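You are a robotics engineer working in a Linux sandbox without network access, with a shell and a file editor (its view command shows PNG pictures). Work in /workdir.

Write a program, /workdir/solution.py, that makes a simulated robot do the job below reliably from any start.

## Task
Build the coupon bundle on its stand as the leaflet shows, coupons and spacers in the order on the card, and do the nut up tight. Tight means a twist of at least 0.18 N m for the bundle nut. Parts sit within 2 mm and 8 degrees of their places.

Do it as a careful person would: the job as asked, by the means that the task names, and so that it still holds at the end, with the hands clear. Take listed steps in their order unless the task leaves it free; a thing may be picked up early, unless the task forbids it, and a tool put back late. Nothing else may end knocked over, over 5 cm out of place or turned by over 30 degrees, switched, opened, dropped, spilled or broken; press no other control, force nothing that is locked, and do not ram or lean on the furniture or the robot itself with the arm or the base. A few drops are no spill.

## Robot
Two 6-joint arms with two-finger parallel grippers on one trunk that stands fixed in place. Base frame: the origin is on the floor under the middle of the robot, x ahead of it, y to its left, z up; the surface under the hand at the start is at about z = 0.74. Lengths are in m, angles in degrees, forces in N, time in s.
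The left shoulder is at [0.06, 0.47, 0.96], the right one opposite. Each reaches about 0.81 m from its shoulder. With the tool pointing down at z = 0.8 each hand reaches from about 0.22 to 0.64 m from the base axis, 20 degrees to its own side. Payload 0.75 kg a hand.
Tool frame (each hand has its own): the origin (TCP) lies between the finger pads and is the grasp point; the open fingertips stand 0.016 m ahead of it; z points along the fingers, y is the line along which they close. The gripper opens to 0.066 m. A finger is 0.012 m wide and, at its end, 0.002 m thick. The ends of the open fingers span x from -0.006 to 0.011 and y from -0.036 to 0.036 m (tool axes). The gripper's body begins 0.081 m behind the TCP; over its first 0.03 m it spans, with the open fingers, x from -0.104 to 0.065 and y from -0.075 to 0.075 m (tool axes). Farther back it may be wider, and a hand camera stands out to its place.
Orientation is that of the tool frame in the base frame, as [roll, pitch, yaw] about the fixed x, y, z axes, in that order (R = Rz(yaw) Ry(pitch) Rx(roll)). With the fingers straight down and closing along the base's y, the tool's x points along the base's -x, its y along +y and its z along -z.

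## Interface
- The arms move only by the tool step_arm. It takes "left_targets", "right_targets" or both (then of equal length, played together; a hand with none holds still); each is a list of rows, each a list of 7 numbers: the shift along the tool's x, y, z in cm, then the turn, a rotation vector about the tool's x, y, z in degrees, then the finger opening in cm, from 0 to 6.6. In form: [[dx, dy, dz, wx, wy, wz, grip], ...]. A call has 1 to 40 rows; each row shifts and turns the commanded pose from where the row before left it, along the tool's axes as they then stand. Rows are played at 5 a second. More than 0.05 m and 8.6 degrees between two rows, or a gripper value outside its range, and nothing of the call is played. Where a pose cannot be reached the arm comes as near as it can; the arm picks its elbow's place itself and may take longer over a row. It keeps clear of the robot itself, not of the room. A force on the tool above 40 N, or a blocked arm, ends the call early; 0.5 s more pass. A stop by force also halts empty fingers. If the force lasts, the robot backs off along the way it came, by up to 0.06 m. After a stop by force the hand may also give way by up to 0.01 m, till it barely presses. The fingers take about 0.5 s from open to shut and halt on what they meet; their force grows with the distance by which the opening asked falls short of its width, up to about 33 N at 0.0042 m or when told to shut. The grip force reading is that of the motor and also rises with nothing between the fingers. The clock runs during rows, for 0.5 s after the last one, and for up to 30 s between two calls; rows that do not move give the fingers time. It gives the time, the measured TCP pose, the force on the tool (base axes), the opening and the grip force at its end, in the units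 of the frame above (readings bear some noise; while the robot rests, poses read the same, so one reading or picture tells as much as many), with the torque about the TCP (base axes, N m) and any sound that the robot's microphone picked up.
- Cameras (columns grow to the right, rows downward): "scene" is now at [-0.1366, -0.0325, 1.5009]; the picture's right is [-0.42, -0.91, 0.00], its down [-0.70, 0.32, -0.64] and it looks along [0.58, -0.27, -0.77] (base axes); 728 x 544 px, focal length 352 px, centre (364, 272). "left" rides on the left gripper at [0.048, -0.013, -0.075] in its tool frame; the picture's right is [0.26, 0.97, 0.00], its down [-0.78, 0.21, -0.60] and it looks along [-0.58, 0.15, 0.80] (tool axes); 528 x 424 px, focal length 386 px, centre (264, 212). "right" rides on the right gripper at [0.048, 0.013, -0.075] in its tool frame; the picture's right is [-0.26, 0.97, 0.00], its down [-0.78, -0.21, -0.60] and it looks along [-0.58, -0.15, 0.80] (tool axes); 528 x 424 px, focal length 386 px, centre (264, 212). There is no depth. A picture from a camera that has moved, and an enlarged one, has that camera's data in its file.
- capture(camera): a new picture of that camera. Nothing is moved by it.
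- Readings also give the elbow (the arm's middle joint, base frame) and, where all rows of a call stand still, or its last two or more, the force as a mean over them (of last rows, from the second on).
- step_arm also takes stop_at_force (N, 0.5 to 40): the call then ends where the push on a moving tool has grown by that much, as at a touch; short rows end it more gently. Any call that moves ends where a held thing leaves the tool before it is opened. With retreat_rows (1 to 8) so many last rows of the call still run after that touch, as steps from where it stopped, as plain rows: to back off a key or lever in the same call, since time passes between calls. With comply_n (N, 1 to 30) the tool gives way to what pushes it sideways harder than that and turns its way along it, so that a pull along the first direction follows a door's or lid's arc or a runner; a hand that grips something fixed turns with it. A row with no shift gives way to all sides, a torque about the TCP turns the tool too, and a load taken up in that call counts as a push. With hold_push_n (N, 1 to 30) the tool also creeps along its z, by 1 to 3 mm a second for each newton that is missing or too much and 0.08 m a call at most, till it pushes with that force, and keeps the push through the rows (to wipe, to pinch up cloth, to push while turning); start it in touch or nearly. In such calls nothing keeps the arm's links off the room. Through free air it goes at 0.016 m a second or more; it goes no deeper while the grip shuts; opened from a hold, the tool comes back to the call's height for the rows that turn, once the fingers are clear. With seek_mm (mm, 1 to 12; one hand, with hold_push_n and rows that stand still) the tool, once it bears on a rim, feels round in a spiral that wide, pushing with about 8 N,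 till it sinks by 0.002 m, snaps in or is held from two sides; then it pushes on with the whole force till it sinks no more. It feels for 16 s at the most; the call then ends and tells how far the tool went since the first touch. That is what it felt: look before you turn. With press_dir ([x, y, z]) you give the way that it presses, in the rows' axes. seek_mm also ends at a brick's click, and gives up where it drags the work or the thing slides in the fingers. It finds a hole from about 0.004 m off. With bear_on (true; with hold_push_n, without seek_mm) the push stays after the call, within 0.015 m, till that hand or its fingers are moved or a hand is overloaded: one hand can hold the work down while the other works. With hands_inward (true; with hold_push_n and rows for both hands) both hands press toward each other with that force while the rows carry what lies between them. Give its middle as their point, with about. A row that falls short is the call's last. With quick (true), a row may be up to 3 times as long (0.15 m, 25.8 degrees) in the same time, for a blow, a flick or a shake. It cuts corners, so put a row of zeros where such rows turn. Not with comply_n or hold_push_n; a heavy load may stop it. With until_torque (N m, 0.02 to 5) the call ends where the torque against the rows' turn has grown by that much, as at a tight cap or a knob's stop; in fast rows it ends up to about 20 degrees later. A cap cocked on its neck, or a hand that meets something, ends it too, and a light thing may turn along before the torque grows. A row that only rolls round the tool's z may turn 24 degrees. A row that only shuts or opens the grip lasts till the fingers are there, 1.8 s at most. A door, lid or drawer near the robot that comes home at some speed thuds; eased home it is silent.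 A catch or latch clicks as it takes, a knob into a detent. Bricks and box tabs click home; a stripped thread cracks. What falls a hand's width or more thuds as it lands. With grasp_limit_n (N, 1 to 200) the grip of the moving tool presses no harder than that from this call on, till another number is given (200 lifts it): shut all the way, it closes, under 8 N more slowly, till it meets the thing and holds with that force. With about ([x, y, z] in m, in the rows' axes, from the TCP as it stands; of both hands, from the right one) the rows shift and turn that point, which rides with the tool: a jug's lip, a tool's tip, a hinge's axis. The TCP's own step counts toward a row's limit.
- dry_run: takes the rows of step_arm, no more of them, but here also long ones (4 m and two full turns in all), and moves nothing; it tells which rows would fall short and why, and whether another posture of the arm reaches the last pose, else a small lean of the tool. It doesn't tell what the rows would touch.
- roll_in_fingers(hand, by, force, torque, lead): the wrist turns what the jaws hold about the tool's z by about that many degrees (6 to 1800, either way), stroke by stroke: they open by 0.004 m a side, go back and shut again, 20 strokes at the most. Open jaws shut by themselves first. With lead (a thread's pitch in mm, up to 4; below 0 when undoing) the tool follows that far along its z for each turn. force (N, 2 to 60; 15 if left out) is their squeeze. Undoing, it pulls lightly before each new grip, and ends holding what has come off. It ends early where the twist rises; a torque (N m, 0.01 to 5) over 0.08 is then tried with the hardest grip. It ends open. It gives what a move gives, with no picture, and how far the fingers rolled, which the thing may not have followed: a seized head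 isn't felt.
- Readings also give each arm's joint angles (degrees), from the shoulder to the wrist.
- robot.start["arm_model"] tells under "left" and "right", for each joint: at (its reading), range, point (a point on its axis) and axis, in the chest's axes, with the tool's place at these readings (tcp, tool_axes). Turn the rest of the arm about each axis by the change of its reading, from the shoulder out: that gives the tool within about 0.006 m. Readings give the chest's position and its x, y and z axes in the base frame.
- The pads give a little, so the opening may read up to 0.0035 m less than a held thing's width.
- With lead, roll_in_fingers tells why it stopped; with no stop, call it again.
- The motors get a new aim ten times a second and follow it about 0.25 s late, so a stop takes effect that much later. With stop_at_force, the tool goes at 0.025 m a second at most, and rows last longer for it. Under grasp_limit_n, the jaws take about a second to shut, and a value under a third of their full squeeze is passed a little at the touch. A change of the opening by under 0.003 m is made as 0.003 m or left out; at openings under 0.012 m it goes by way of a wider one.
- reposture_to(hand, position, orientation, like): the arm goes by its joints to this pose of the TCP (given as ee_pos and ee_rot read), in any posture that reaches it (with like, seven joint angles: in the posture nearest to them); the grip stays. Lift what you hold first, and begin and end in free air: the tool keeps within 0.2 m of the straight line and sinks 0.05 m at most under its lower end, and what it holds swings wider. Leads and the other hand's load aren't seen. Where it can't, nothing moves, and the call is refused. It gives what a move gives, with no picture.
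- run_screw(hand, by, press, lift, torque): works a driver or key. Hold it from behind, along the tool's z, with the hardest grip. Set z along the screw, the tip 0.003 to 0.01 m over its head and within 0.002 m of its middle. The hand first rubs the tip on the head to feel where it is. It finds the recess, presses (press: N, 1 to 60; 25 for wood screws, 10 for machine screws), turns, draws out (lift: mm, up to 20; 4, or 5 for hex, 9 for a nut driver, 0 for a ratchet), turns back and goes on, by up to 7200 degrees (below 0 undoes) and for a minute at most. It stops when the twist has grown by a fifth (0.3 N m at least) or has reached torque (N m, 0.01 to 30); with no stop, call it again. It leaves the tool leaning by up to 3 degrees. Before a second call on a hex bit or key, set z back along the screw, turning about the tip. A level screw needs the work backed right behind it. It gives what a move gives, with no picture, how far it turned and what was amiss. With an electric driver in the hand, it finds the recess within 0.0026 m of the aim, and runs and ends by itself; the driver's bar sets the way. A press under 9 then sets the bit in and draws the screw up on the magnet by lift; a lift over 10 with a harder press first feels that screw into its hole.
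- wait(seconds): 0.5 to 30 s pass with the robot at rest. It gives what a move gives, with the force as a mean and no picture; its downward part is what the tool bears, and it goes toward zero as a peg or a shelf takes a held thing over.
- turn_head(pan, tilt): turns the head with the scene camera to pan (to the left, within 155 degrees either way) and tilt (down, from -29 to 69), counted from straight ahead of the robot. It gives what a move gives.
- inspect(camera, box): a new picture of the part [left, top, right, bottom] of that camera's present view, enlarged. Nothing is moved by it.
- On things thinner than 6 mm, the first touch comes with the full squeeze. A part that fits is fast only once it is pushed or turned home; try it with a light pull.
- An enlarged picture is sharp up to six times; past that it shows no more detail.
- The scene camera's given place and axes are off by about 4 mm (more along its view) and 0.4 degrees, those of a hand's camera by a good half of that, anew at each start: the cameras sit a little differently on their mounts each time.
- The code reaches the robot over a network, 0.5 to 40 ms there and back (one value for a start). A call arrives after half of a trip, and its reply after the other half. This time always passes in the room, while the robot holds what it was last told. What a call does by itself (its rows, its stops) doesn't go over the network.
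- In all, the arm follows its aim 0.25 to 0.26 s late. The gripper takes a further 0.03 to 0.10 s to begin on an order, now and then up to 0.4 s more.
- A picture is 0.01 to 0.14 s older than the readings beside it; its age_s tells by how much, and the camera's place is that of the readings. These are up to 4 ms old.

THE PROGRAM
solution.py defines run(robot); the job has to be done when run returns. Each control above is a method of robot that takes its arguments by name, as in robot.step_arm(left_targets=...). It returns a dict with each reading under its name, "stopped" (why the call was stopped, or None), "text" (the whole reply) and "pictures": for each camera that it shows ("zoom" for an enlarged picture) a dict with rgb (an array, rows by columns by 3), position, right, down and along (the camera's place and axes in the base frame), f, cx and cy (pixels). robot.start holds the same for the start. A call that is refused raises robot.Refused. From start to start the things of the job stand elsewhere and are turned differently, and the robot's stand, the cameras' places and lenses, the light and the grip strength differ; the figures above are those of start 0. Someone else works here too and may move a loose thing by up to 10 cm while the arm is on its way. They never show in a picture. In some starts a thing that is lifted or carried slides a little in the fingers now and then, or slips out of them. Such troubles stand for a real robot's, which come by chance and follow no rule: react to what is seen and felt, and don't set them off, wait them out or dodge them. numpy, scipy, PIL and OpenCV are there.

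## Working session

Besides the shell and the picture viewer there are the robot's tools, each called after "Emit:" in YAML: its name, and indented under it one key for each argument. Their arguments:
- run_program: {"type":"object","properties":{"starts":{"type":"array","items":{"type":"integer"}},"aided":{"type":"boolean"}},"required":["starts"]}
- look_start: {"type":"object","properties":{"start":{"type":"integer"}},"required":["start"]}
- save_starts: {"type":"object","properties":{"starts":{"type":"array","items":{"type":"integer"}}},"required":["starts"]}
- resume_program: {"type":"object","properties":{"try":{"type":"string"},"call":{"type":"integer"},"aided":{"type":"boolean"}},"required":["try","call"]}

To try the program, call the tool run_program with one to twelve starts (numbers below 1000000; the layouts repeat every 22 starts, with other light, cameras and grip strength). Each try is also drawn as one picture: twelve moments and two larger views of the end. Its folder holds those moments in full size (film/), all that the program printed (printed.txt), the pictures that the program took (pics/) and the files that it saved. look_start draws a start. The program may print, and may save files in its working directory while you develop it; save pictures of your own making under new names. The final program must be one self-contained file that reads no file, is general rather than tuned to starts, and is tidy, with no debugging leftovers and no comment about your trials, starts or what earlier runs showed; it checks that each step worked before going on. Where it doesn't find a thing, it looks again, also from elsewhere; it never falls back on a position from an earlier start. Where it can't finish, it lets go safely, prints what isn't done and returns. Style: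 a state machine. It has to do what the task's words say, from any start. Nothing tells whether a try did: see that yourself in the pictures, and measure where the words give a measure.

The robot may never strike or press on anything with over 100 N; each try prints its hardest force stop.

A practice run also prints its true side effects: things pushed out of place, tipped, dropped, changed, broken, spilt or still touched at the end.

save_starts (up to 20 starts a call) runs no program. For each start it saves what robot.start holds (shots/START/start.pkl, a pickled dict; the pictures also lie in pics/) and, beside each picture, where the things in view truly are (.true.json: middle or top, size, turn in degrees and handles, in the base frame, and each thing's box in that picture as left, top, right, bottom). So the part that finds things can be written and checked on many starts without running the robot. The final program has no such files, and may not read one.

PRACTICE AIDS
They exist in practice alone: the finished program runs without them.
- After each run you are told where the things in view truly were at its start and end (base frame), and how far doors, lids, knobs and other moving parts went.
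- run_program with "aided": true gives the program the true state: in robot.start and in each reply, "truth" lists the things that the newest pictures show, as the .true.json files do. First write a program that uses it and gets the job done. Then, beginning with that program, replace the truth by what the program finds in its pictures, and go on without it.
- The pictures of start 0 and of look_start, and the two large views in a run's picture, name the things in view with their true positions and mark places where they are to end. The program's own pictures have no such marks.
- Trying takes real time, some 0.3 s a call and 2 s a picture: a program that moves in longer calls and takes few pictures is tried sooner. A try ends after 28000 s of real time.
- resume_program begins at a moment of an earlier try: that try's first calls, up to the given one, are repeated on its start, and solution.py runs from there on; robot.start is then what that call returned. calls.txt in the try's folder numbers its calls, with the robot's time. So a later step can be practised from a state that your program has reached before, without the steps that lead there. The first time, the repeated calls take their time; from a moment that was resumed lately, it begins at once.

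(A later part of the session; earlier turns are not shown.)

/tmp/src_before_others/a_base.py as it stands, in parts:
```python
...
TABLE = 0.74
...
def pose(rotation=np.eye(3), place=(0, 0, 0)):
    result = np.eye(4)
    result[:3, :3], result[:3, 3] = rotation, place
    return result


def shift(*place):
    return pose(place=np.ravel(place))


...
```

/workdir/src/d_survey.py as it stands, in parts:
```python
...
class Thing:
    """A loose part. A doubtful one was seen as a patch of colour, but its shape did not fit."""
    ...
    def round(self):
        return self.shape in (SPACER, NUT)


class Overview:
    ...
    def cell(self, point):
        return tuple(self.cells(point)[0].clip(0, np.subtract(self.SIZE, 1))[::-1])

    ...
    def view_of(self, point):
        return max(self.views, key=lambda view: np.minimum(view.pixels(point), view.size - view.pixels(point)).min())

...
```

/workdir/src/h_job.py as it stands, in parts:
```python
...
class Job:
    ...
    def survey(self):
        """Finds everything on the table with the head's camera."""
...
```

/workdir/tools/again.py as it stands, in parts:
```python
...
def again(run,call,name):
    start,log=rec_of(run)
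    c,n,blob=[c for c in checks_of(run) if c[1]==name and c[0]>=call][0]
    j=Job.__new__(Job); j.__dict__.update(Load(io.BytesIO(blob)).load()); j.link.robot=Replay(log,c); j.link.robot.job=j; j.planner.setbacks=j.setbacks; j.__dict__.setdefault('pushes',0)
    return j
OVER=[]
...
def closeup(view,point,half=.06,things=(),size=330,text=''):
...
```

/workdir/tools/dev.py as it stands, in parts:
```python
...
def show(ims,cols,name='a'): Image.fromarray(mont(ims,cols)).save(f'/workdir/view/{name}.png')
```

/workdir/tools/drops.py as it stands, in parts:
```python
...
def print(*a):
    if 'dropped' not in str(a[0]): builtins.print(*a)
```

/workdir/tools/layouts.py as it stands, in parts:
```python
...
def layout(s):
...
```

Emit:
run_program:
  starts: [220,221,222,223,224,225,226,227,228,229,230,231]

```text
start 220: the program ran to its end; ended at 1112 s after 625 calls; force stops 0; side effects: none; picture: runs/032_start220/film.png
truly, at the start (base frame, m): coupon stand middle [0.556, -0.143, 0.798], turned -96.0 degrees; end plate middle [0.502, -0.029, 0.756], turned -21.0 degrees; plastic spacer middle [0.528, -0.273, 0.744], turned 36.0 degrees; copper coupon middle [0.441, 0.039, 0.756], turned -20.0 degrees; brass spacer middle [0.599, -0.239, 0.744], turned -172.0 degrees; bronze coupon middle [0.546, 0.095, 0.756], turned -18.0 degrees; brass spacer middle [0.344, -0.391, 0.75], turned -78.0 degrees; brass coupon middle [0.456, 0.08, 0.756], turned -21.0 degrees; blued steel coupon middle [0.517, 0.012, 0.756], turned -19.0 degrees; cast iron coupon middle [0.426, -0.002, 0.756], turned -22.0 degrees; steel spacer middle [0.6, -0.328, 0.744], turned -131.0 degrees; aluminium coupon middle [0.531, 0.053, 0.756], turned -20.0 degrees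; plastic spacer middle [0.572, -0.434, 0.744], turned 132.0 degrees; end plate middle [0.471, 0.122, 0.756], turned -19.0 degrees; bundle nut middle [0.529, -0.631, 0.747], turned -117.0 degrees; ribbed board middle [0.486, 0.046, 0.747], turned -110.0 degrees
truly, at the end (base frame, m): coupon stand middle [0.271, -0.003, 0.798], turned -91.0 degrees; end plate middle [0.271, -0.002, 0.76], turned -92.0 degrees; copper coupon middle [0.271, -0.003, 0.772], turned 89.0 degrees; bronze coupon middle [0.271, -0.002, 0.783], turned -91.0 degrees; brass coupon middle [0.271, -0.003, 0.794], turned 89.0 degrees; blued steel coupon middle [0.271, -0.003, 0.805], turned -91.0 degrees; cast iron coupon middle [0.271, -0.002, 0.816], turned -92.0 degrees; aluminium coupon middle [0.271, -0.003, 0.827], turned -92.0 degrees; end plate middle [0.271, -0.003, 0.839], turned 87.0 degrees; bundle nut middle [0.271, -0.003, 0.848], turned -159.0 degrees; spacer board middle [0.383, -0.333, 0.743], turned -125.0 degrees
439 examine: the gold spacer is not where it was seen
604 align: the right arm stopped: stopped in row 7 (right hand): the held thing left the tool; the commanded pose is now 
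stack 15 cpu 194 wall 4841

start 221: the program ran to its end; ended at 1043 s after 559 calls; force stops 0; side effects: none; picture: runs/032_start221/film.png
truly, at the start (base frame, m): coupon stand middle [0.59, -0.106, 0.798], turned -104.0 degrees; end plate middle [0.493, 0.016, 0.756], turned -6.0 degrees; plastic spacer middle [0.577, -0.252, 0.744], turned 101.0 degrees; copper coupon middle [0.417, 0.067, 0.756], turned -5.0 degrees; brass spacer middle [0.598, -0.32, 0.744], turned -115.0 degrees; bronze coupon middle [0.504, 0.148, 0.756], turned -3.0 degrees; brass spacer middle [0.616, -0.237, 0.744], turned 175.0 degrees; brass coupon middle [0.42, 0.111, 0.756], turned -6.0 degrees; plastic spacer middle [0.681, -0.29, 0.744], turned 143.0 degrees; blued steel coupon middle [0.496, 0.06, 0.756], turned -4.0 degrees; cast iron coupon middle [0.413, 0.023, 0.756], turned -7.0 degrees; steel spacer middle [0.437, -0.302, 0.747], turned 125.0 degrees; aluminium coupon middle [0.5, 0.104, 0.756], turned -5.0 degrees; plastic spacer middle [0.432, -0.201, 0.744], turned -50.0 degrees; end plate middle [0.424, 0.154, 0.756], turned -4.0 degrees; bundle nut middle [0.468, -0.101, 0.747], turned 121.0 degrees
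truly, at the end (base frame, m): coupon stand middle [0.261, 0.006, 0.798], turned -90.0 degrees; end plate middle [0.261, 0.006, 0.839], turned 89.0 degrees; copper coupon middle [0.261, 0.006, 0.772], turned 90.0 degrees; bronze coupon middle [0.261, 0.006, 0.783], turned 91.0 degrees; brass coupon middle [0.26, 0.006, 0.794], turned 90.0 degrees; blued steel coupon middle [0.261, 0.006, 0.805], turned 90.0 degrees; cast iron coupon middle [0.261, 0.006, 0.816], turned -91.0 degrees; aluminium coupon middle [0.26, 0.006, 0.827], turned 90.0 degrees; end plate middle [0.261, 0.006, 0.76], turned 90.0 degrees; bundle nut middle [0.261, 0.006, 0.848], turned 33.0 degrees; spacer board middle [0.501, -0.384, 0.743], turned -82.0 degrees
576 examine: the grey spacer is not where it was seen
stack 15 cpu 179 wall 4378

start 222: the program ran to its end; ended at 945 s after 550 calls; force stops 0; side effects: none; picture: runs/032_start222/film.png
truly, at the start (base frame, m): coupon stand middle [0.382, -0.23, 0.798], turned 69.0 degrees; end plate middle [0.524, -0.068, 0.756], turned -7.0 degrees; plastic spacer middle [0.469, -0.251, 0.744], turned -111.0 degrees; copper coupon middle [0.449, -0.016, 0.756], turned -6.0 degrees; brass spacer middle [0.422, -0.573, 0.744], turned -75.0 degrees; bronze coupon middle [0.538, 0.063, 0.756], turned -4.0 degrees; brass spacer middle [0.523, -0.241, 0.744], turned 106.0 degrees; brass coupon middle [0.454, 0.028, 0.756], turned -7.0 degrees; plastic spacer middle [0.375, -0.449, 0.744], turned -98.0 degrees; blued steel coupon middle [0.529, -0.024, 0.756], turned -5.0 degrees; cast iron coupon middle [0.445, -0.06, 0.756], turned -8.0 degrees; steel spacer middle [0.681, -0.208, 0.744], turned 69.0 degrees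; aluminium coupon middle [0.533, 0.019, 0.756], turned -6.0 degrees; plastic spacer middle [0.507, -0.569, 0.744], turned 32.0 degrees; end plate middle [0.458, 0.071, 0.756], turned -5.0 degrees; bundle nut middle [0.663, -0.458, 0.747], turned 19.0 degrees
truly, at the end (base frame, m): coupon stand middle [0.293, -0.002, 0.798], turned -87.0 degrees; end plate middle [0.293, -0.002, 0.839], turned -88.0 degrees; copper coupon middle [0.293, -0.002, 0.772], turned -87.0 degrees; bronze coupon middle [0.293, -0.002, 0.783], turned 92.0 degrees; brass coupon middle [0.293, -0.003, 0.794], turned 94.0 degrees; blued steel coupon middle [0.293, -0.002, 0.805], turned -87.0 degrees; cast iron coupon middle [0.293, -0.003, 0.816], turned -87.0 degrees; aluminium coupon middle [0.293, -0.002, 0.827], turned -88.0 degrees; end plate middle [0.293, -0.002, 0.76], turned 93.0 degrees; bundle nut middle [0.293, -0.002, 0.848], turned 0.0 degrees; spacer board middle [0.51, -0.4, 0.743], turned -90.0 degrees
stack 15 cpu 150 wall 4318

start 223: the program ran to its end; ended at 1013 s after 576 calls; force stops 0; side effects: none; picture: runs/032_start223/film.png
truly, at the start (base frame, m): coupon stand middle [0.443, 0.073, 0.798], turned -33.0 degrees; end plate middle [0.631, 0.304, 0.756], turned 36.0 degrees; plastic spacer middle [0.427, -0.103, 0.744], turned 95.0 degrees; copper coupon middle [0.541, 0.291, 0.756], turned 37.0 degrees; brass spacer middle [0.602, 0.056, 0.744], turned 90.0 degrees; bronze coupon middle [0.552, 0.409, 0.756], turned 39.0 degrees; brass spacer middle [0.518, 0.064, 0.744], turned -73.0 degrees; brass coupon middle [0.514, 0.326, 0.756], turned 36.0 degrees; plastic spacer middle [0.399, -0.042, 0.744], turned -50.0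 degrees; blued steel coupon middle [0.605, 0.339, 0.756], turned 38.0 degrees; steel spacer middle [0.503, 0.188, 0.744], turned -104.0 degrees; cast iron coupon middle [0.567, 0.256, 0.756], turned 35.0 degrees; steel spacer middle [0.47, -0.129, 0.744], turned -167.0 degrees; aluminium coupon middle [0.578, 0.374, 0.756], turned 37.0 degrees; plastic spacer middle [0.693, 0.155, 0.744], turned 38.0 degrees; end plate middle [0.488, 0.361, 0.756], turned 38.0 degrees
truly, at the end (base frame, m): coupon stand middle [0.268, -0.002, 0.798], turned -91.0 degrees; end plate middle [0.268, -0.002, 0.839], turned 87.0 degrees; copper coupon middle [0.268, -0.002, 0.772], turned 89.0 degrees; bronze coupon middle [0.268, -0.002, 0.783], turned 89.0 degrees; brass coupon middle [0.269, -0.002, 0.794], turned 89.0 degrees; blued steel coupon middle [0.269, -0.003, 0.805], turned 88.0 degrees; steel spacer middle [0.268, -0.002, 0.822], turned -70.0 degrees; cast iron coupon middle [0.268, -0.002, 0.816], turned 89.0 degrees; aluminium coupon middle [0.268, -0.003, 0.827], turned 88.0 degrees; end plate middle [0.269, -0.002, 0.76], turned 88.0 degrees; bundle nut middle [0.268, -0.002, 0.848], turned -153.0 degrees
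359 align: the gold spacer is not seen in the fingers
stack 15 cpu 158 wall 4831

start 224: the program ran to its end; ended at 1524 s after 804 calls; force stops 0; side effects: none; picture: runs/032_start224/film.png
truly, at the start (base frame, m): coupon stand middle [0.576, 0.043, 0.798], turned 44.0 degrees; end plate middle [0.595, 0.17, 0.756], turned 5.0 degrees; plastic spacer middle [0.57, -0.311, 0.744], turned 113.0 degrees; copper coupon middle [0.511, 0.205, 0.756], turned 6.0 degrees; brass spacer middle [0.474, -0.092, 0.744], turned 41.0 degrees; bronze coupon middle [0.582, 0.301, 0.756], turned 8.0 degrees; brass spacer middle [0.543, -0.257, 0.744], turned 21.0 degrees; brass coupon middle [0.507, 0.249, 0.756], turned 5.0 degrees; plastic spacer middle [0.446, -0.263, 0.744], turned 7.0 degrees; blued steel coupon middle [0.591, 0.213, 0.756], turned 7.0 degrees; steel spacer middle [0.6, -0.115, 0.75], turned 15.0 degrees; cast iron coupon middle [0.515, 0.162, 0.756], turned 4.0 degrees; steel spacer middle [0.482, -0.222, 0.744], turned -106.0 degrees; aluminium coupon middle [0.586, 0.257, 0.756], turned 6.0 degrees; end plate middle [0.502, 0.293, 0.756], turned 7.0 degrees; bundle nut middle [0.345, -0.349, 0.747], turned 127.0 degrees
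truly, at the end (base frame, m): coupon stand middle [0.306, 0.104, 0.798], turned -92.0 degrees; end plate middle [0.306, 0.104, 0.76], turned 88.0 degrees; copper coupon middle [0.306, 0.104, 0.772], turned 89.0 degrees; bronze coupon middle [0.306, 0.104, 0.783], turned -92.0 degrees; brass coupon middle [0.306, 0.104, 0.794], turned 88.0 degrees; blued steel coupon middle [0.307, 0.104, 0.805], turned 88.0 degrees; cast iron coupon middle [0.307, 0.104, 0.816], turned 88.0 degrees; aluminium coupon middle [0.307, 0.104, 0.827], turned 87.0 degrees; end plate middle [0.307, 0.104, 0.839], turned 87.0 degrees; bundle nut middle [0.306, 0.104, 0.848], turned 166.0 degrees
259 align: the right arm stopped: stopped in row 12 (right hand): the held thing left the tool; the commanded pose is now
323 check: the gold spacer is not in its place on the stand
426 look_around: no gold spacer is found
stack 15 cpu 296 wall 5922

start 225: the program ran to its end; ended at 1361 s after 618 calls; force stops 0; side effects: none; picture: runs/032_start225/film.png
truly, at the start (base frame, m): coupon stand middle [0.33, 0.11, 0.798], turned 3.0 degrees; end plate middle [0.525, 0.231, 0.756], turned 5.0 degrees; copper coupon middle [0.441, 0.266, 0.756], turned 6.0 degrees; bronze coupon middle [0.511, 0.362, 0.756], turned 8.0 degrees; brass coupon middle [0.436, 0.31, 0.756], turned 5.0 degrees; plastic spacer middle [0.556, -0.22, 0.744], turned 20.0 degrees; blued steel coupon middle [0.52, 0.275, 0.756], turned 7.0 degrees; steel spacer middle [0.523, -0.335, 0.744], turned -32.0 degrees; cast iron coupon middle [0.445, 0.223, 0.756], turned 4.0 degrees; steel spacer middle [0.435, -0.285, 0.744], turned -52.0 degrees; aluminium coupon middle [0.516, 0.319, 0.756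], turned 6.0 degrees; plastic spacer middle [0.627, -0.04, 0.744], turned -176.0 degrees; end plate middle [0.431, 0.354, 0.756], turned 7.0 degrees; bundle nut middle [0.629, -0.233, 0.747], turned 170.0 degrees; ribbed board middle [0.478, 0.292, 0.747], turned -84.0 degrees; spacer board middle [0.51, -0.1, 0.743], turned -90.0 degrees
truly, at the end (base frame, m): coupon stand middle [0.287, -0.002, 0.798], turned -90.0 degrees; end plate middle [0.287, -0.002, 0.76], turned 90.0 degrees; copper coupon middle [0.287, -0.002, 0.771], turned 90.0 degrees; bronze coupon middle [0.287, -0.002, 0.782], turned 90.0 degrees; brass coupon middle [0.436, 0.31, 0.756], turned 5.0 degrees; blued steel coupon middle [0.52, 0.275, 0.756], turned 7.0 degrees; cast iron coupon middle [0.445, 0.223, 0.756], turned 4.0 degrees; aluminium coupon middle [0.516, 0.319, 0.756], turned 6.0 degrees; end plate middle [0.431, 0.354, 0.756], turned 7.0 degrees; bundle nut middle [0.629, -0.233, 0.747], turned 170.0 degrees
317 pick: the gold spacer was missed
723 make_room: no gold spacer is found within reach
810 make_room: no gold spacer is found within reach
899 make_room: no gold spacer is found within reach
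992 make_room: no gold spacer is found within reach
1079 make_room: no gold spacer is found within reach
1171 make_room: no gold spacer is found within reach
1262 make_room: no gold spacer is found within reach
1356 make_room: no gold spacer is found within reach
Not done: no gold spacer is found within reach. Not on the stand: gold spacer, gold coupon, white spacer, blue coupon, grey spacer, black coupon, grey spacer, silver coupon, white spacer, red end plate. The nut is not known to be tight.
stack 5 cpu 397 wall 3360

start 226: the program ran to its end; ended at 939 s after 516 calls; force stops 0; side effects: none; picture: runs/032_start226/film.png
truly, at the start (base frame, m): coupon stand middle [0.527, -0.188, 0.798], turned 1.0 degrees; end plate middle [0.485, -0.016, 0.756], turned 8.0 degrees; copper coupon middle [0.399, 0.014, 0.756], turned 9.0 degrees; brass spacer middle [0.551, -0.359, 0.75], turned -124.0 degrees; bronze coupon middle [0.464, 0.114, 0.756], turned 11.0 degrees; brass spacer middle [0.486, -0.283, 0.744], turned 170.0 degrees; brass coupon middle [0.392, 0.058, 0.756], turned 8.0 degrees; blued steel coupon middle [0.478, 0.027, 0.756], turned 10.0 degrees; cast iron coupon middle [0.406, -0.029, 0.756], turned 7.0 degrees; steel spacer middle [0.579, -0.287, 0.744], turned -178.0 degrees; aluminium coupon middle [0.471, 0.071, 0.756], turned 9.0 degrees; plastic spacer middle [0.599, -0.372, 0.744], turned -60.0 degrees; end plate middle [0.385, 0.101, 0.756], turned 10.0 degrees; bundle nut middle [0.418, -0.422, 0.747], turned 116.0 degrees; ribbed board middle [0.435, 0.043, 0.747], turned -81.0 degrees; spacer board middle [0.51, -0.4, 0.743], turned -90.0 degrees
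truly, at the end (base frame, m): coupon stand middle [0.243, 0.006, 0.798], turned -90.0 degrees; end plate middle [0.244, 0.005, 0.839], turned 88.0 degrees; copper coupon middle [0.244, 0.006, 0.772], turned 90.0 degrees; bronze coupon middle [0.244, 0.006, 0.783], turned 90.0 degrees; brass coupon middle [0.243, 0.005, 0.794], turned 90.0 degrees; blued steel coupon middle [0.243, 0.006, 0.805], turned 90.0 degrees; cast iron coupon middle [0.244, 0.006, 0.816], turned -91.0 degrees; aluminium coupon middle [0.244, 0.006, 0.827], turned 89.0 degrees; end plate middle [0.243, 0.006, 0.76], turned 90.0 degrees; bundle nut middle [0.243, 0.006, 0.848], turned 57.0 degrees; spacer board middle [0.51, -0.404, 0.743], turned -91.0 degrees
stack 15 cpu 136 wall 4110

start 227: the program ran to its end; ended at 886 s after 494 calls; force stops 0; side effects: none; picture: runs/032_start227/film.png
truly, at the start (base frame, m): coupon stand middle [0.335, 0.129, 0.798], turned -30.0 degrees; end plate middle [0.616, 0.242, 0.756], turned 10.0 degrees; plastic spacer middle [0.396, -0.171, 0.744], turned 21.0 degrees; copper coupon middle [0.53, 0.271, 0.756], turned 11.0 degrees; brass spacer middle [0.435, -0.091, 0.744], turned -150.0 degrees; bronze coupon middle [0.592, 0.372, 0.756], turned 13.0 degrees; brass coupon middle [0.521, 0.314, 0.756], turned 10.0 degrees; plastic spacer middle [0.553, 0.025, 0.744], turned 46.0 degrees; blued steel coupon middle [0.608, 0.286, 0.756], turned 12.0 degrees; steel spacer middle [0.445, -0.261, 0.744], turned 156.0 degrees; cast iron coupon middle [0.538, 0.227, 0.756], turned 9.0 degrees; steel spacer middle [0.589, -0.05, 0.744], turned 170.0 degrees; aluminium coupon middle [0.6, 0.329, 0.756], turned 11.0 degrees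; plastic spacer middle [0.505, 0.091, 0.744], turned -7.0 degrees; end plate middle [0.513, 0.357, 0.756], turned 12.0 degrees; bundle nut middle [0.397, -0.232, 0.747], turned -70.0 degrees
truly, at the end (base frame, m): coupon stand middle [0.291, 0.001, 0.798], turned -89.0 degrees; end plate middle [0.291, 0.001, 0.76], turned 91.0 degrees; copper coupon middle [0.291, 0.001, 0.772], turned 91.0 degrees; bronze coupon middle [0.291, 0.001, 0.783], turned -89.0 degrees; brass coupon middle [0.291, 0.001, 0.794], turned 91.0 degrees; blued steel coupon middle [0.291, 0.001, 0.805], turned 91.0 degrees; cast iron coupon middle [0.291, 0.001, 0.816], turned 91.0 degrees; aluminium coupon middle [0.291, 0.001, 0.827], turned 90.0 degrees; end plate middle [0.291, 0.001, 0.839], turned 90.0 degrees; bundle nut middle [0.291, 0.001, 0.848], turned -150.0 degrees
stack 15 cpu 132 wall 4277

start 228: the program ran to its end; ended at 1256 s after 627 calls; force stops 0; side effects: none; picture: runs/032_start228/film.png
truly, at the start (base frame, m): coupon stand middle [0.499, -0.023, 0.798], turned 73.0 degrees; end plate middle [0.496, 0.174, 0.756], turned -12.0 degrees; plastic spacer middle [0.418, 0.001, 0.744], turned -154.0 degrees; copper coupon middle [0.426, 0.232, 0.756], turned -11.0 degrees; brass spacer middle [0.378, -0.026, 0.744], turned -139.0 degrees; bronze coupon middle [0.522, 0.303, 0.756], turned -9.0 degrees; brass spacer middle [0.489, 0.075, 0.744], turned -84.0 degrees; brass coupon middle [0.435, 0.275, 0.756], turned -12.0 degrees; plastic spacer middle [0.595, -0.063, 0.744], turned 37.0 degrees; blued steel coupon middle [0.505, 0.217, 0.756], turned -10.0 degrees; steel spacer middle [0.38, -0.308, 0.744], turned 21.0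 degrees; cast iron coupon middle [0.418, 0.189, 0.756], turned -13.0 degrees; aluminium coupon middle [0.513, 0.26, 0.756], turned -11.0 degrees; plastic spacer middle [0.582, 0.043, 0.744], turned -134.0 degrees; end plate middle [0.444, 0.319, 0.756], turned -10.0 degrees; bundle nut middle [0.459, -0.42, 0.747], turned 127.0 degrees
truly, at the end (base frame, m): coupon stand middle [0.264, -0.051, 0.798], turned -92.0 degrees; end plate middle [0.264, -0.05, 0.76], turned 88.0 degrees; copper coupon middle [0.264, -0.05, 0.772], turned 88.0 degrees; bronze coupon middle [0.264, -0.05, 0.783], turned -92.0 degrees; brass coupon middle [0.264, -0.05, 0.794], turned 87.0 degrees; blued steel coupon middle [0.264, -0.05, 0.805], turned 87.0 degrees; cast iron coupon middle [0.264, -0.05, 0.816], turned 87.0 degrees; aluminium coupon middle [0.264, -0.05, 0.827], turned 87.0 degrees; end plate middle [0.264, -0.05, 0.839], turned 86.0 degrees; bundle nut middle [0.264, -0.051, 0.848], turned 69.0 degrees
243 pick: the gold spacer was missed
736 look_around: no nut is found
864 examine: the nut is not where it was seen
stack 15 cpu 396 wall 5173

start 229: the program ran to its end; ended at 1188 s after 642 calls; force stops 1, the hardest at 43 N; side effects: none; picture: runs/032_start229/film.png
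truly, at the start (base frame, m): coupon stand middle [0.569, -0.112, 0.798], turned -64.0 degrees; end plate middle [0.512, 0.053, 0.756], turned 11.0 degrees; plastic spacer middle [0.447, -0.125, 0.744], turned -79.0 degrees; copper coupon middle [0.424, 0.079, 0.756], turned 12.0 degrees; brass spacer middle [0.376, -0.377, 0.744], turned 126.0 degrees; bronze coupon middle [0.484, 0.182, 0.756], turned 14.0 degrees; brass spacer middle [0.462, -0.073, 0.744], turned 36.0 degrees; brass coupon middle [0.415, 0.122, 0.756], turned 11.0 degrees; plastic spacer middle [0.572, -0.354, 0.747], turned 31.0 degrees; blued steel coupon middle [0.503, 0.096, 0.756], turned 13.0 degrees; steel spacer middle [0.479, -0.166, 0.744], turned 84.0 degrees; cast iron coupon middle [0.433, 0.036, 0.756], turned 10.0 degrees; steel spacer middle [0.393, -0.269, 0.744], turned 167.0 degrees; aluminium coupon middle [0.494, 0.139, 0.756], turned 12.0 degrees; plastic spacer middle [0.379, -0.052, 0.744], turned -169.0 degrees; end plate middle [0.406, 0.165, 0.756], turned 13.0 degrees
truly, at the end (base frame, m): coupon stand middle [0.25, 0.056, 0.798], turned -97.0 degrees; end plate middle [0.251, 0.057, 0.839], turned 82.0 degrees; copper coupon middle [0.25, 0.057, 0.772], turned 82.0 degrees; bronze coupon middle [0.251, 0.057, 0.783], turned 83.0 degrees; brass coupon middle [0.251, 0.057, 0.794], turned 83.0 degrees; blued steel coupon middle [0.251, 0.057, 0.805], turned 82.0 degrees; cast iron coupon middle [0.251, 0.057, 0.816], turned -96.0 degrees; aluminium coupon middle [0.251, 0.057, 0.827], turned 83.0 degrees; end plate middle [0.25, 0.056, 0.76], turned 83.0 degrees; bundle nut middle [0.25, 0.056, 0.848], turned -152.0 degrees
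398 examine: the white spacer is not where it was seen
787 look_around: no nut is found
908 make_room: the left arm stopped: stopped in row 10 (left hand): the force on the tool passed its limit at 43 N (the readi
stack 15 cpu 274 wall 4994

start 230: the program ran to its end; ended at 1117 s after 650 calls; force stops 0; side effects: none; picture: runs/032_start230/film.png
truly, at the start (base frame, m): coupon stand middle [0.454, -0.054, 0.798], turned -43.0 degrees; end plate middle [0.537, 0.049, 0.756], turned -5.0 degrees; plastic spacer middle [0.662, -0.118, 0.744], turned 132.0 degrees; copper coupon middle [0.46, 0.098, 0.756], turned -4.0 degrees; brass spacer middle [0.512, -0.181, 0.744], turned 39.0 degrees; bronze coupon middle [0.545, 0.18, 0.756], turned -2.0 degrees; brass spacer middle [0.348, -0.154, 0.75], turned 5.0 degrees; brass coupon middle [0.463, 0.142, 0.756], turned -5.0 degrees; blued steel coupon middle [0.54, 0.093, 0.756], turned -3.0 degrees; steel spacer middle [0.458, -0.402, 0.744], turned 91.0 degrees; cast iron coupon middle [0.457, 0.054, 0.756], turned -6.0 degrees; steel spacer middle [0.636, -0.161, 0.744], turned -140.0 degrees; aluminium coupon middle [0.542, 0.136, 0.756], turned -4.0 degrees; plastic spacer middle [0.565, -0.062, 0.744], turned 136.0 degrees; end plate middle [0.466, 0.186, 0.756], turned -3.0 degrees; bundle nut middle [0.554, -0.408, 0.747], turned -77.0 degrees
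truly, at the end (base frame, m): coupon stand middle [0.32, 0.01, 0.798], turned -89.0 degrees; end plate middle [0.32, 0.01, 0.76], turned 91.0 degrees; copper coupon middle [0.32, 0.01, 0.771], turned 91.0 degrees; bronze coupon middle [0.32, 0.01, 0.783], turned 91.0 degrees; brass coupon middle [0.32, 0.01, 0.794], turned 91.0 degrees; blued steel coupon middle [0.32, 0.01, 0.805], turned 91.0 degrees; cast iron coupon middle [0.32, 0.01, 0.816], turned 90.0 degrees; aluminium coupon middle [0.32, 0.01, 0.827], turned 90.0 degrees; end plate middle [0.32, 0.009, 0.839], turned 89.0 degrees; bundle nut middle [0.32, 0.01, 0.848], turned -131.0 degrees
428 pick: the left arm stopped: stopped in row 4 (left hand): the held thing left the tool; the commanded pose is now th
462 align: the left arm stopped: stopped in row 7 (left hand): the held thing left the tool; the commanded pose is now th
stack 15 cpu 186 wall 4797

start 231: the program ran to its end; ended at 915 s after 507 calls; force stops 0; side effects: none; picture: runs/032_start231/film.png
truly, at the start (base frame, m): coupon stand middle [0.343, -0.216, 0.798], turned 133.0 degrees; end plate middle [0.448, 0.216, 0.756], turned -23.0 degrees; plastic spacer middle [0.475, -0.03, 0.744], turned -12.0 degrees; copper coupon middle [0.39, 0.287, 0.756], turned -22.0 degrees; brass spacer middle [0.342, -0.013, 0.744], turned 147.0 degrees; bronze coupon middle [0.497, 0.339, 0.756], turned -20.0 degrees; brass spacer middle [0.534, 0.063, 0.744], turned 180.0 degrees; brass coupon middle [0.406, 0.328, 0.756], turned -23.0 degrees; plastic spacer middle [0.572, 0.069, 0.744], turned 140.0 degrees; blued steel coupon middle [0.464, 0.257, 0.756], turned -21.0 degrees; steel spacer middle [0.477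, 0.124, 0.744], turned -25.0 degrees; cast iron coupon middle [0.373, 0.246, 0.756], turned -24.0 degrees; steel spacer middle [0.553, -0.316, 0.744], turned 157.0 degrees; aluminium coupon middle [0.48, 0.298, 0.756], turned -22.0 degrees; plastic spacer middle [0.625, 0.069, 0.744], turned 114.0 degrees; end plate middle [0.422, 0.369, 0.756], turned -21.0 degrees
truly, at the end (base frame, m): coupon stand middle [0.25, 0.0, 0.798], turned -92.0 degrees; end plate middle [0.25, 0.0, 0.76], turned 88.0 degrees; plastic spacer middle [0.25, 0.0, 0.766], turned -58.0 degrees; copper coupon middle [0.25, 0.0, 0.772], turned 88.0 degrees; bronze coupon middle [0.249, 0.0, 0.783], turned -91.0 degrees; brass coupon middle [0.25, 0.0, 0.794], turned 88.0 degrees; plastic spacer middle [0.25, 0.0, 0.799], turned 171.0 degrees; blued steel coupon middle [0.25, 0.0, 0.805], turned 88.0 degrees; steel spacer middle [0.25, 0.0, 0.811], turned 21.0 degrees; cast iron coupon middle [0.25, 0.0, 0.816], turned 88.0 degrees; aluminium coupon middle [0.25, 0.0, 0.827], turned 88.0 degrees; plastic spacer middle [0.25, -0.001, 0.833], turned 144.0 degrees; end plate middle [0.25, 0.0, 0.839], turned -92.0 degrees; bundle nut middle [0.25, 0.0, 0.848], turned 26.0 degrees; ribbed board middle [0.435, 0.293, 0.747], turned -112.0 degrees
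stack 15 cpu 145 wall 3945
```

```bash
cd /workdir; rm -rf src_bak_032; cp -r src src_bak_032; awk '$1>270 && $1<470' runs/032_start225/notes.txt | cut -c1-200; echo ------; awk '$1>700 && $1<1010' runs/032_start229/notes.txt | cut -c1-220
```

```text
 272.2 #146    settle left True 0 [1.4 0.4 0.9]
 274.9 #148    settle left True 1 [ 0.6 -0.4  0.3]
 274.9 #148    settle left True 0 [ 0.6 -0.4  0.3]
 276.5 #149    fingers left 42.8 49.8
 277.8 #150 align 
 286.1 #153    fit find_held<align COUPON 0.79 268 [ 0.6  0.  -0.2 -0.1  0.1 -0.1]
 286.1 #154    fit find_stand<align bundle 0.65 460 [ 0.2  0.   0.6  0.1 -0.1 -0.1]
 286.1 #154 thread 
 293.0 #159    settle left True 3 [ 0.4 -0.7  0.7]
 294.8 #160    height [  0.4   0.3 110.3  -0.1  -0.3  -0. ]
 294.8 #160 lower 
 297.0 #161    height [-0.1  0.1 95.6 -0.4  0.  -0.1]
 303.4 #164 check 
 305.2 #166    fit find_stand<find_on_stud bundle 0.7 852 [ 0.7  0.4 -0.4  0.1 -0.3  0.1]
 305.2 #166    fit find_on_stud<check COUPON 0.86 229 [ 0.2 -0.1 -0.   0.   0.1  0.1]
 305.2 #166 choose 
 305.2 #166 examine gold spacer left [0.62, 0.111, 0.74] lean 27 cost 3.8 
 310.5 #168    fit find_part<examine SPACER 0.76 347 [ 0.9 -1.4  1.6 -0.3 -1.   0.5]
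 310.5 #168 pick 
 312.9 #169    settle left True 0 [-0.6 -0.1  0.3]
 315.6 #171    settle left True 1 [ 0.2 -0.6  0.5]
 315.6 #171    settle left True 0 [ 0.2 -0.6  0.5]
 316.7 #172 SETBACK the gold spacer was missed
 316.7 #172 recover 
 320.5 #175 survey 
 326.0 #186     11 parts [] stand [0.286, -0.003] -90 bias [-5.54  1.56]
 326.0 #186 choose 
 326.0 #186 look_around 
 411.6 #217 make_room 
 427.4 #221 survey 
 432.8 #232     11 parts [] stand [0.285, 0.109] -90 bias [-5.54  1.56]
 432.8 #232 fetch_stand 
 432.8 #232    stand [0.285, 0.109] -90 [ 0.8 -0.  -0.2 -0.7 -0.8  1.9] [-0.3  0.3 -0.4 -0.7  1.8  2.6]
 432.8 #232 meet_stand 
 466.6 #234    fit find_stand<sight_stand bundle 0.7 860 [ 2.2 -0.3  0.1 -0.1 -0.3 -1. ]
------
 700.8 #401    settle right True 1 [-0.2  0.1 -1.4]
 702.1 #402    settle right True 0 [0.9 0.4 0.9]
 702.1 #402    settle right True 0 [0.9 0.4 0.9]
 703.2 #403    fingers right 7.0 13.3
 704.5 #404 relay 
 704.5 #405    fit find_held<relay SPACER 0.59 86 [ 0.   0.   0.9 -0.2 -1.4  0.2]
 710.7 #407    settle right True 0 [ 0.  -0.4  1. ]
 713.5 #409 choose 
 713.5 #409 examine white spacer right [0.43, -0.16, 0.742] lean 14 cost 2.4 
 716.9 #411    fit find_part<examine SPACER 0.73 353 [-0.   0.3  1.2  0.3 -0.9 -0.8]
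 716.9 #411 choose 
 716.9 #411 examine white spacer right [0.43, -0.16, 0.741] lean 14 cost 2.4 
 719.3 #413    fit find_part<examine SPACER 0.73 353 [ 0.2 -0.2  0.1  0.3 -0.8 -1.6]
 719.3 #413 pick 
 721.9 #414    settle right True 0 [ 0.6 -0.2 -0.7]
 723.2 #415    settle right True 0 [-1.2  0.9 -0.5]
 723.2 #415    settle right True 0 [-1.2  0.9 -0.5]
 724.3 #416    fingers right 7.0 13.3
 725.6 #417 align 
 730.9 #419    fit find_held<align SPACER 0.63 193 [-0.3 -0.1  0.3  0.3 -1.2 -0.3]
 730.9 #420    fit find_stand<align bundle 0.59 263 [-0.  -1.  -0.8 -0.3 -0.3  0.1]
 730.9 #420 thread 
 736.5 #422    settle right True 0 [ 0.5 -0.1 -0.9]
 738.2 #423    height [  0.1  -0.3 108.5  -0.1  -0.   -0.1]
 738.2 #423 lower 
 740.0 #424    height [-0.3 -0.1 94.4 -0.1 -0.  -0.1]
 743.7 #427 check 
 745.4 #429    fit find_stand<find_on_stud bundle 0.58 1155 [ 0.9 -1.5  0.1 -0.4 -0.3 -0.3]
 745.4 #429    fit find_on_stud<check SPACER 0.75 266 [-0.4  0.2  0.7  0.5 -1.  -0.4]
 745.4 #429 choose 
 745.4 #429 examine red end plate left [0.516, 0.053, 0.754] lean 20 cost 2.2 
 756.6 #432    fit find_part<examine END_PLATE 0.79 321 [-0.2  0.5 -2.4 -0.3  0.1 -0.8]
 756.6 #432 pick 
 759.4 #433    settle left True 0 [-0.8  0.9 -0. ]
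 762.9 #436    settle left True 2 [1.4 0.7 0.1]
 762.9 #436    settle left True 0 [1.4 0.7 0.1]
 764.0 #437    fingers left 50.0 57.0
 765.3 #438 align 
 771.8 #441    fit find_held<align END_PLATE 0.73 278 [ 0.4 -0.  -0.8  0.4  0.1 -0.2]
 771.8 #442    fit find_stand<align bundle 0.58 317 [-0.3  1.5  1.3  0.2  0.4  0.4]
 771.8 #442 thread 
 778.6 #445    settle left True 1 [ 0.1  0.5 -0.8]
 780.3 #446    height [ -0.2  -0.8 109.5  -0.4  -0.   -0.2]
 780.3 #446 lower 
 782.0 #447    height [-0.7 -0.6 99.7 -0.4 -0.1 -0.3]
 785.1 #449 check 
 786.8 #451    fit find_stand<find_on_stud bundle 0.63 1136 [-0.8 -0.3 -0.6 -0.   0.5 -0.4]
 786.8 #451    fit find_on_stud<check END_PLATE 0.89 252 [ 0.1 -0.  -0.   0.2 -0.1  0. ]
 786.8 #451 choose 
 786.8 #451 look_around 
 786.8 #451 SETBACK no nut is found
 786.8 #451 recover 
 786.8 #451 survey 
 805.7 #462     1 parts [] stand [0.255, 0.064] -91 bias [17.42 -0.63]
 805.7 #462 choose 
 805.7 #462 look_around 
 894.0 #489 make_room 
 907.7 #493 SETBACK the left arm stopped: stopped in row 10 (left hand): the force on the tool passed its limit at 43 N (the readings are from after the stop); the commanded pose is now the measured one
 907.7 #493 recover 
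 910.5 #495 survey 
 916.5 #507     1 parts [] stand [0.255, 0.059] -88 bias [17.42 -0.63]
 916.5 #507 fetch_stand 
 916.5 #507    stand [0.255, 0.059] -88 [ 0.9  0.4 -0.1 -2.9 -1.6  1.2] [-0.2  0.  -0.4  0.8 -0.5  5.4]
 916.5 #507 meet_stand 
 932.5 #509    fit find_stand<sight_stand bundle 0.55 1265 [-1.3  0.6  0.3 -0.1  0.3 -1. ]
 944.1 #511    fit find_stand<sight_stand bundle 0.63 1156 [-0.   0.1  0.1 -0.   0.4 -0. ]
 962.7 #514    fit find_stand<sight_stand bundle 0.65 1149 [ 0.6 -1.  -1.  -0.5 -0.3 -0.2]
 977.4 #516    fit find_stand<sight_stand bundle 0.62 1299 [ 0.4  0.6 -0.1 -0.1 -0.2  0.3]
 977.4 #516    stand [0.255, 0.059] -89 [ 0.9  0.4 -0.1 -3.  -1.6  1.3] [-0.2  0.  -0.5  0.9 -0.5  5.2]
 977.4 #516 choose 
 977.4 #516 examine nut right [0.605, -0.206, 0.74] lean 20 cost 0.9 relay
 994.4 #518    fit find_part<examine NUT 0.73 259 [ 0.3 -5.6  1.8 -0.1  0.1  7. ]
 994.4 #518    fit find_part<examine NUT 0.43 312 [ 0.4 -5.6 -2.3 -0.  -0.2 -2.4]
 994.4 #518 pick 
 999.3 #520    settle right True 1 [-0.2  0.4 -0.1]
1000.6 #521    settle right True 0 [-0.1  0.6 -0.9]
1000.6 #521    settle right True 0 [-0.1  0.6 -0.9]
1002.2 #522    fingers right 18.1 23.8
1003.5 #523 relay 
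1003.5 #524    fit find_held<relay NUT 0.81 214 [-0.3 -0.1  0.1  0.3  0.2  0.3]
```

View /workdir/runs/032_start225/film.png

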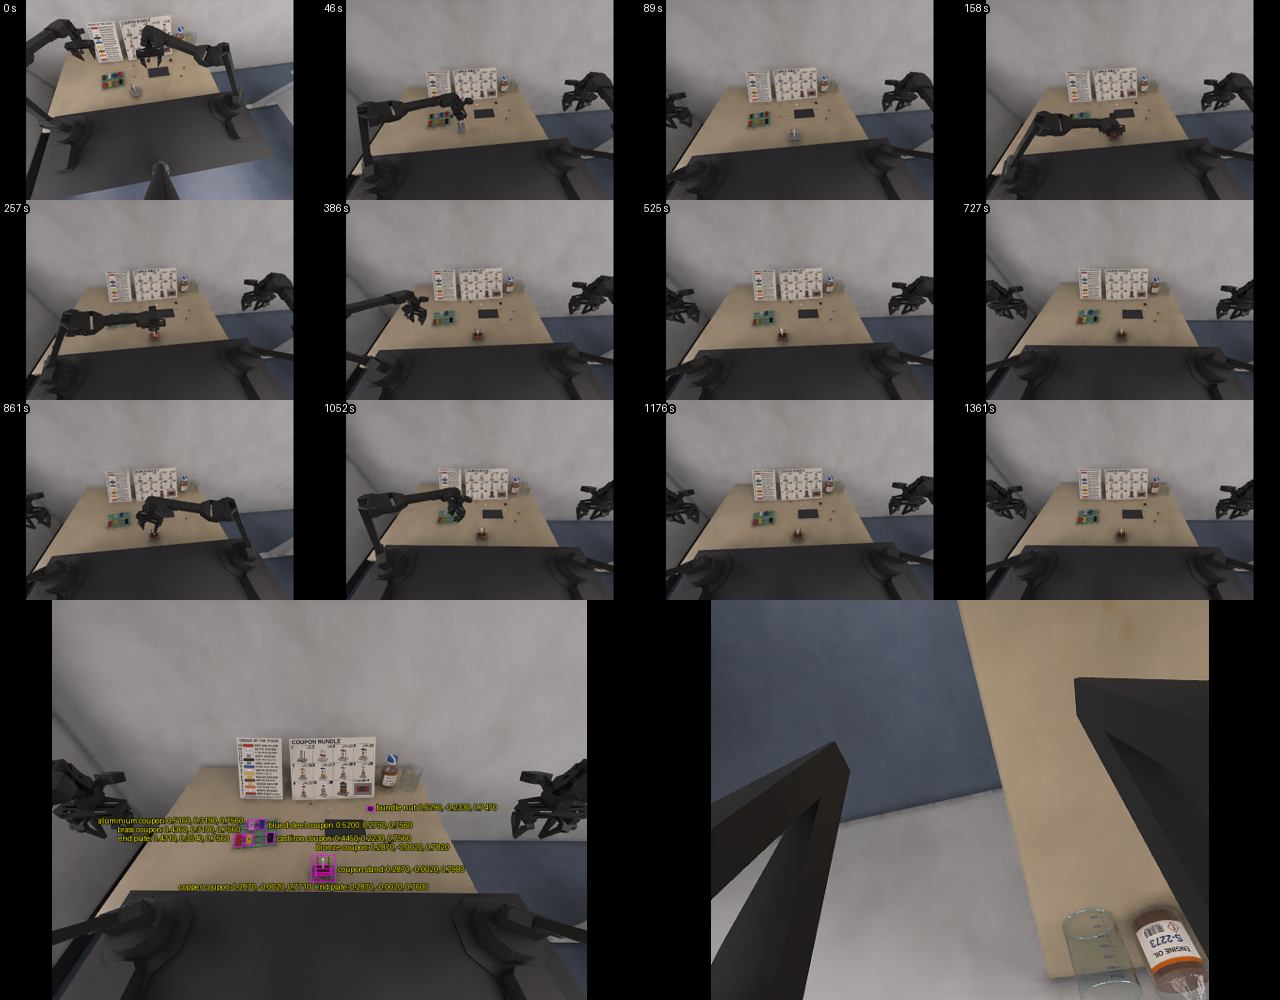

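```bash
cd /workdir; python3 tools/rec.py 032_start225 310 321 | cut -c1-220; cat > /tmp/v.py <<'E'
exec(open('/workdir/tools/again.py').read())
ims=[]
for run,c,xy in (('032_start225',20,(.64,.11)),('032_start225',175,(.64,.11)),('032_start229',451,(.605,-.206)),('032_start229',495,(.605,-.206))):
    j=again(run,c,'survey'); j.layout.parts=[]; j.survey(); o=OVER[-1]
    p=np.r_[np.array(xy)-j.bias,TABLE+.005]
    parts=[Thing(t.name,t.shape,shift(*-j.bias,0)@t.pose,t.doubtful) for t in j.layout.parts]
    ims.append(closeup(o.view_of(p),p,.13,parts,420,f'{run} {c}'))
    u,v=o.cell(p); m=np.dstack([o.oddness/0.3,o.beyond*0.6,o.seen*0.2]).clip(0,1)
    m=np.pad(m,((140,140),(140,140),(0,0)))[u:u+280,v:v+280]
    ims.append(cv2.resize(np.uint8(255*m).transpose(1,0,2)[::-1,::-1].copy(),(420,420)))
    print(run,c,[(t.name,t.pose[:2,3].round(3).tolist(),t.doubtful) for t in j.layout.parts if 'coupon' not in t.name])
show(ims,4)
E
python3 /tmp/v.py; grep -nE "SETBACK|survey|parts \[|look_around|make_room|examine nut" runs/032_start228/notes.txt runs/032_start229/notes.txt | cut -d: -f3- | cut -c1-170
```

```text
167 310.5 step_arm l 15 [0.5854, 0.1388, 0.8002] [179.8, 25.8, 149.9] F [-3.3, 2.1, 0.8] M [0.04, 0.08, 0.04] 0.0657 0.1  
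169 312.9 step_arm l 6 [0.6188, 0.1185, 0.7741] [179.5, 25.5, 149.7] F [-4.2, 3.0, 0.5] M [-0.03, -0.04, 0.0] 0.0289 0.1  
170 314.6 step_arm l 6 [0.6197, 0.1175, 0.7597] [179.9, 26.1, 150.0] F [0.9, -0.7, 0.5] M [0.08, -0.03, -0.02] 0.0289 0.1  
171 315.6 step_arm l 2 [0.6196, 0.118, 0.7583] [179.9, 26.1, 150.0] F [1.1, -0.5, 0.7] M [0.04, 0.05, -0.03] 0.0289 0.0  
172 316.7 step_arm l 2 [0.6202, 0.1199, 0.7571] [179.8, 26.1, 150.2] F [-1.0, -0.7, 3.9] M [0.03, 0.02, 0.0] 0.0074 0.3  
173 317.8 step_arm l 2 [0.6191, 0.1184, 0.757] [179.8, 26.1, 150.2] F [0.4, -1.2, 2.5] M [0.06, 0.03, -0.02] 0.0232 0.0  
174 319.6 step_arm l 6 [0.6188, 0.1186, 0.7955] [179.7, 25.8, 150.0] F [-0.1, 0.2, -1.8] M [0.0, -0.02, -0.02] 0.0234 0.0  
175 320.5 step_arm l 2 [0.6184, 0.119, 0.7958] [179.7, 25.6, 150.0] F [-0.2, 0.2, -1.2] M [-0.05, -0.01, 0.02] 0.0234 0.1  
032_start225 20 [('red end plate', [0.427, 0.351], np.False_), ('red end plate', [0.521, 0.229], np.False_), ('gold spacer', [0.617, 0.113], np.False_), ('gold spacer', [0.491, 0.11], np.False_), ('white spacer', [0.463, 0.054], np.False_), ('white spacer', [0.626, -0.041], np.False_), ('white spacer', [0.557, -0.221], np.False_), ('nut', [0.629, -0.233], np.False_), ('grey spacer', [0.436, -0.287], np.False_), ('grey spacer', [0.525, -0.336], np.False_)]
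032_start225 175 [('red end plate', [0.427, 0.352], np.False_), ('gold spacer', [0.664, 0.058], np.False_), ('white spacer', [0.626, -0.04], np.False_), ('white spacer', [0.557, -0.221], np.False_), ('nut', [0.629, -0.233], np.False_), ('grey spacer', [0.436, -0.287], np.False_), ('grey spacer', [0.525, -0.335], np.False_)]
032_start229 451 [('nut', [0.605, -0.206], np.False_)]
032_start229 495 [('nut', [0.606, -0.207], np.False_)]
  10.3 #9 survey 
  11.5 #19     16 parts [] stand [0.493, -0.024] 73 bias [0. 0.]
 112.8 #56 survey 
 120.0 #67     16 parts [] stand [0.267, 0.059] -90 bias [6.19 2.52]
 243.4 #135 SETBACK the gold spacer was missed
 246.3 #137 survey 
 251.8 #148     13 parts [] stand [0.266, 0.059] -90 bias [5.22 2.98]
 735.7 #410 look_around 
 735.7 #410 SETBACK no nut is found
 735.7 #410 survey 
 754.2 #421     1 parts [] stand [0.267, 0.059] -90 bias [5.66 3.17]
 754.2 #421 look_around 
 841.3 #448 examine nut left [0.246, 0.414, 0.74] lean -10 cost 1.7 relay
 864.4 #451 SETBACK the nut is not where it was seen
 864.4 #451 survey 
 870.3 #462     1 parts [] stand [0.267, 0.059] -90 bias [5.27 3.03]
 870.3 #462 look_around 
 950.9 #487 make_room 
 969.1 #492 survey 
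 974.4 #503     1 parts [] stand [0.267, -0.051] -90 bias [5.27 3.03]
1056.6 #512 examine nut right [0.461, -0.417, 0.74] lean 0 cost 0.5 
  10.1 #9 survey 
  11.1 #19     16 parts ['white spacer'] stand [0.556, -0.106] -64 bias [0. 0.]
 107.3 #56 survey 
 114.5 #67     16 parts ['white spacer'] stand [0.254, 0.063] -90 bias [17.24 -1.6 ]
 397.9 #223 SETBACK the white spacer is not where it was seen
 397.9 #223 survey 
 404.8 #234     9 parts ['white spacer'] stand [0.254, 0.064] -90 bias [17.35 -0.77]
 786.8 #451 look_around 
 786.8 #451 SETBACK no nut is found
 786.8 #451 survey 
 805.7 #462     1 parts [] stand [0.255, 0.064] -91 bias [17.42 -0.63]
 805.7 #462 look_around 
 894.0 #489 make_room 
 907.7 #493 SETBACK the left arm stopped: stopped in row 10 (left hand): the force on the tool passed its limit at 43 N (the readings are from after the stop); the comman
 910.5 #495 survey 
 916.5 #507     1 parts [] stand [0.255, 0.059] -88 bias [17.42 -0.63]
 977.4 #516 examine nut right [0.605, -0.206, 0.74] lean 20 cost 0.9 relay
1013.8 #529 examine nut right [0.35, -0.08, 0.74] lean 0 cost 1.9 
```

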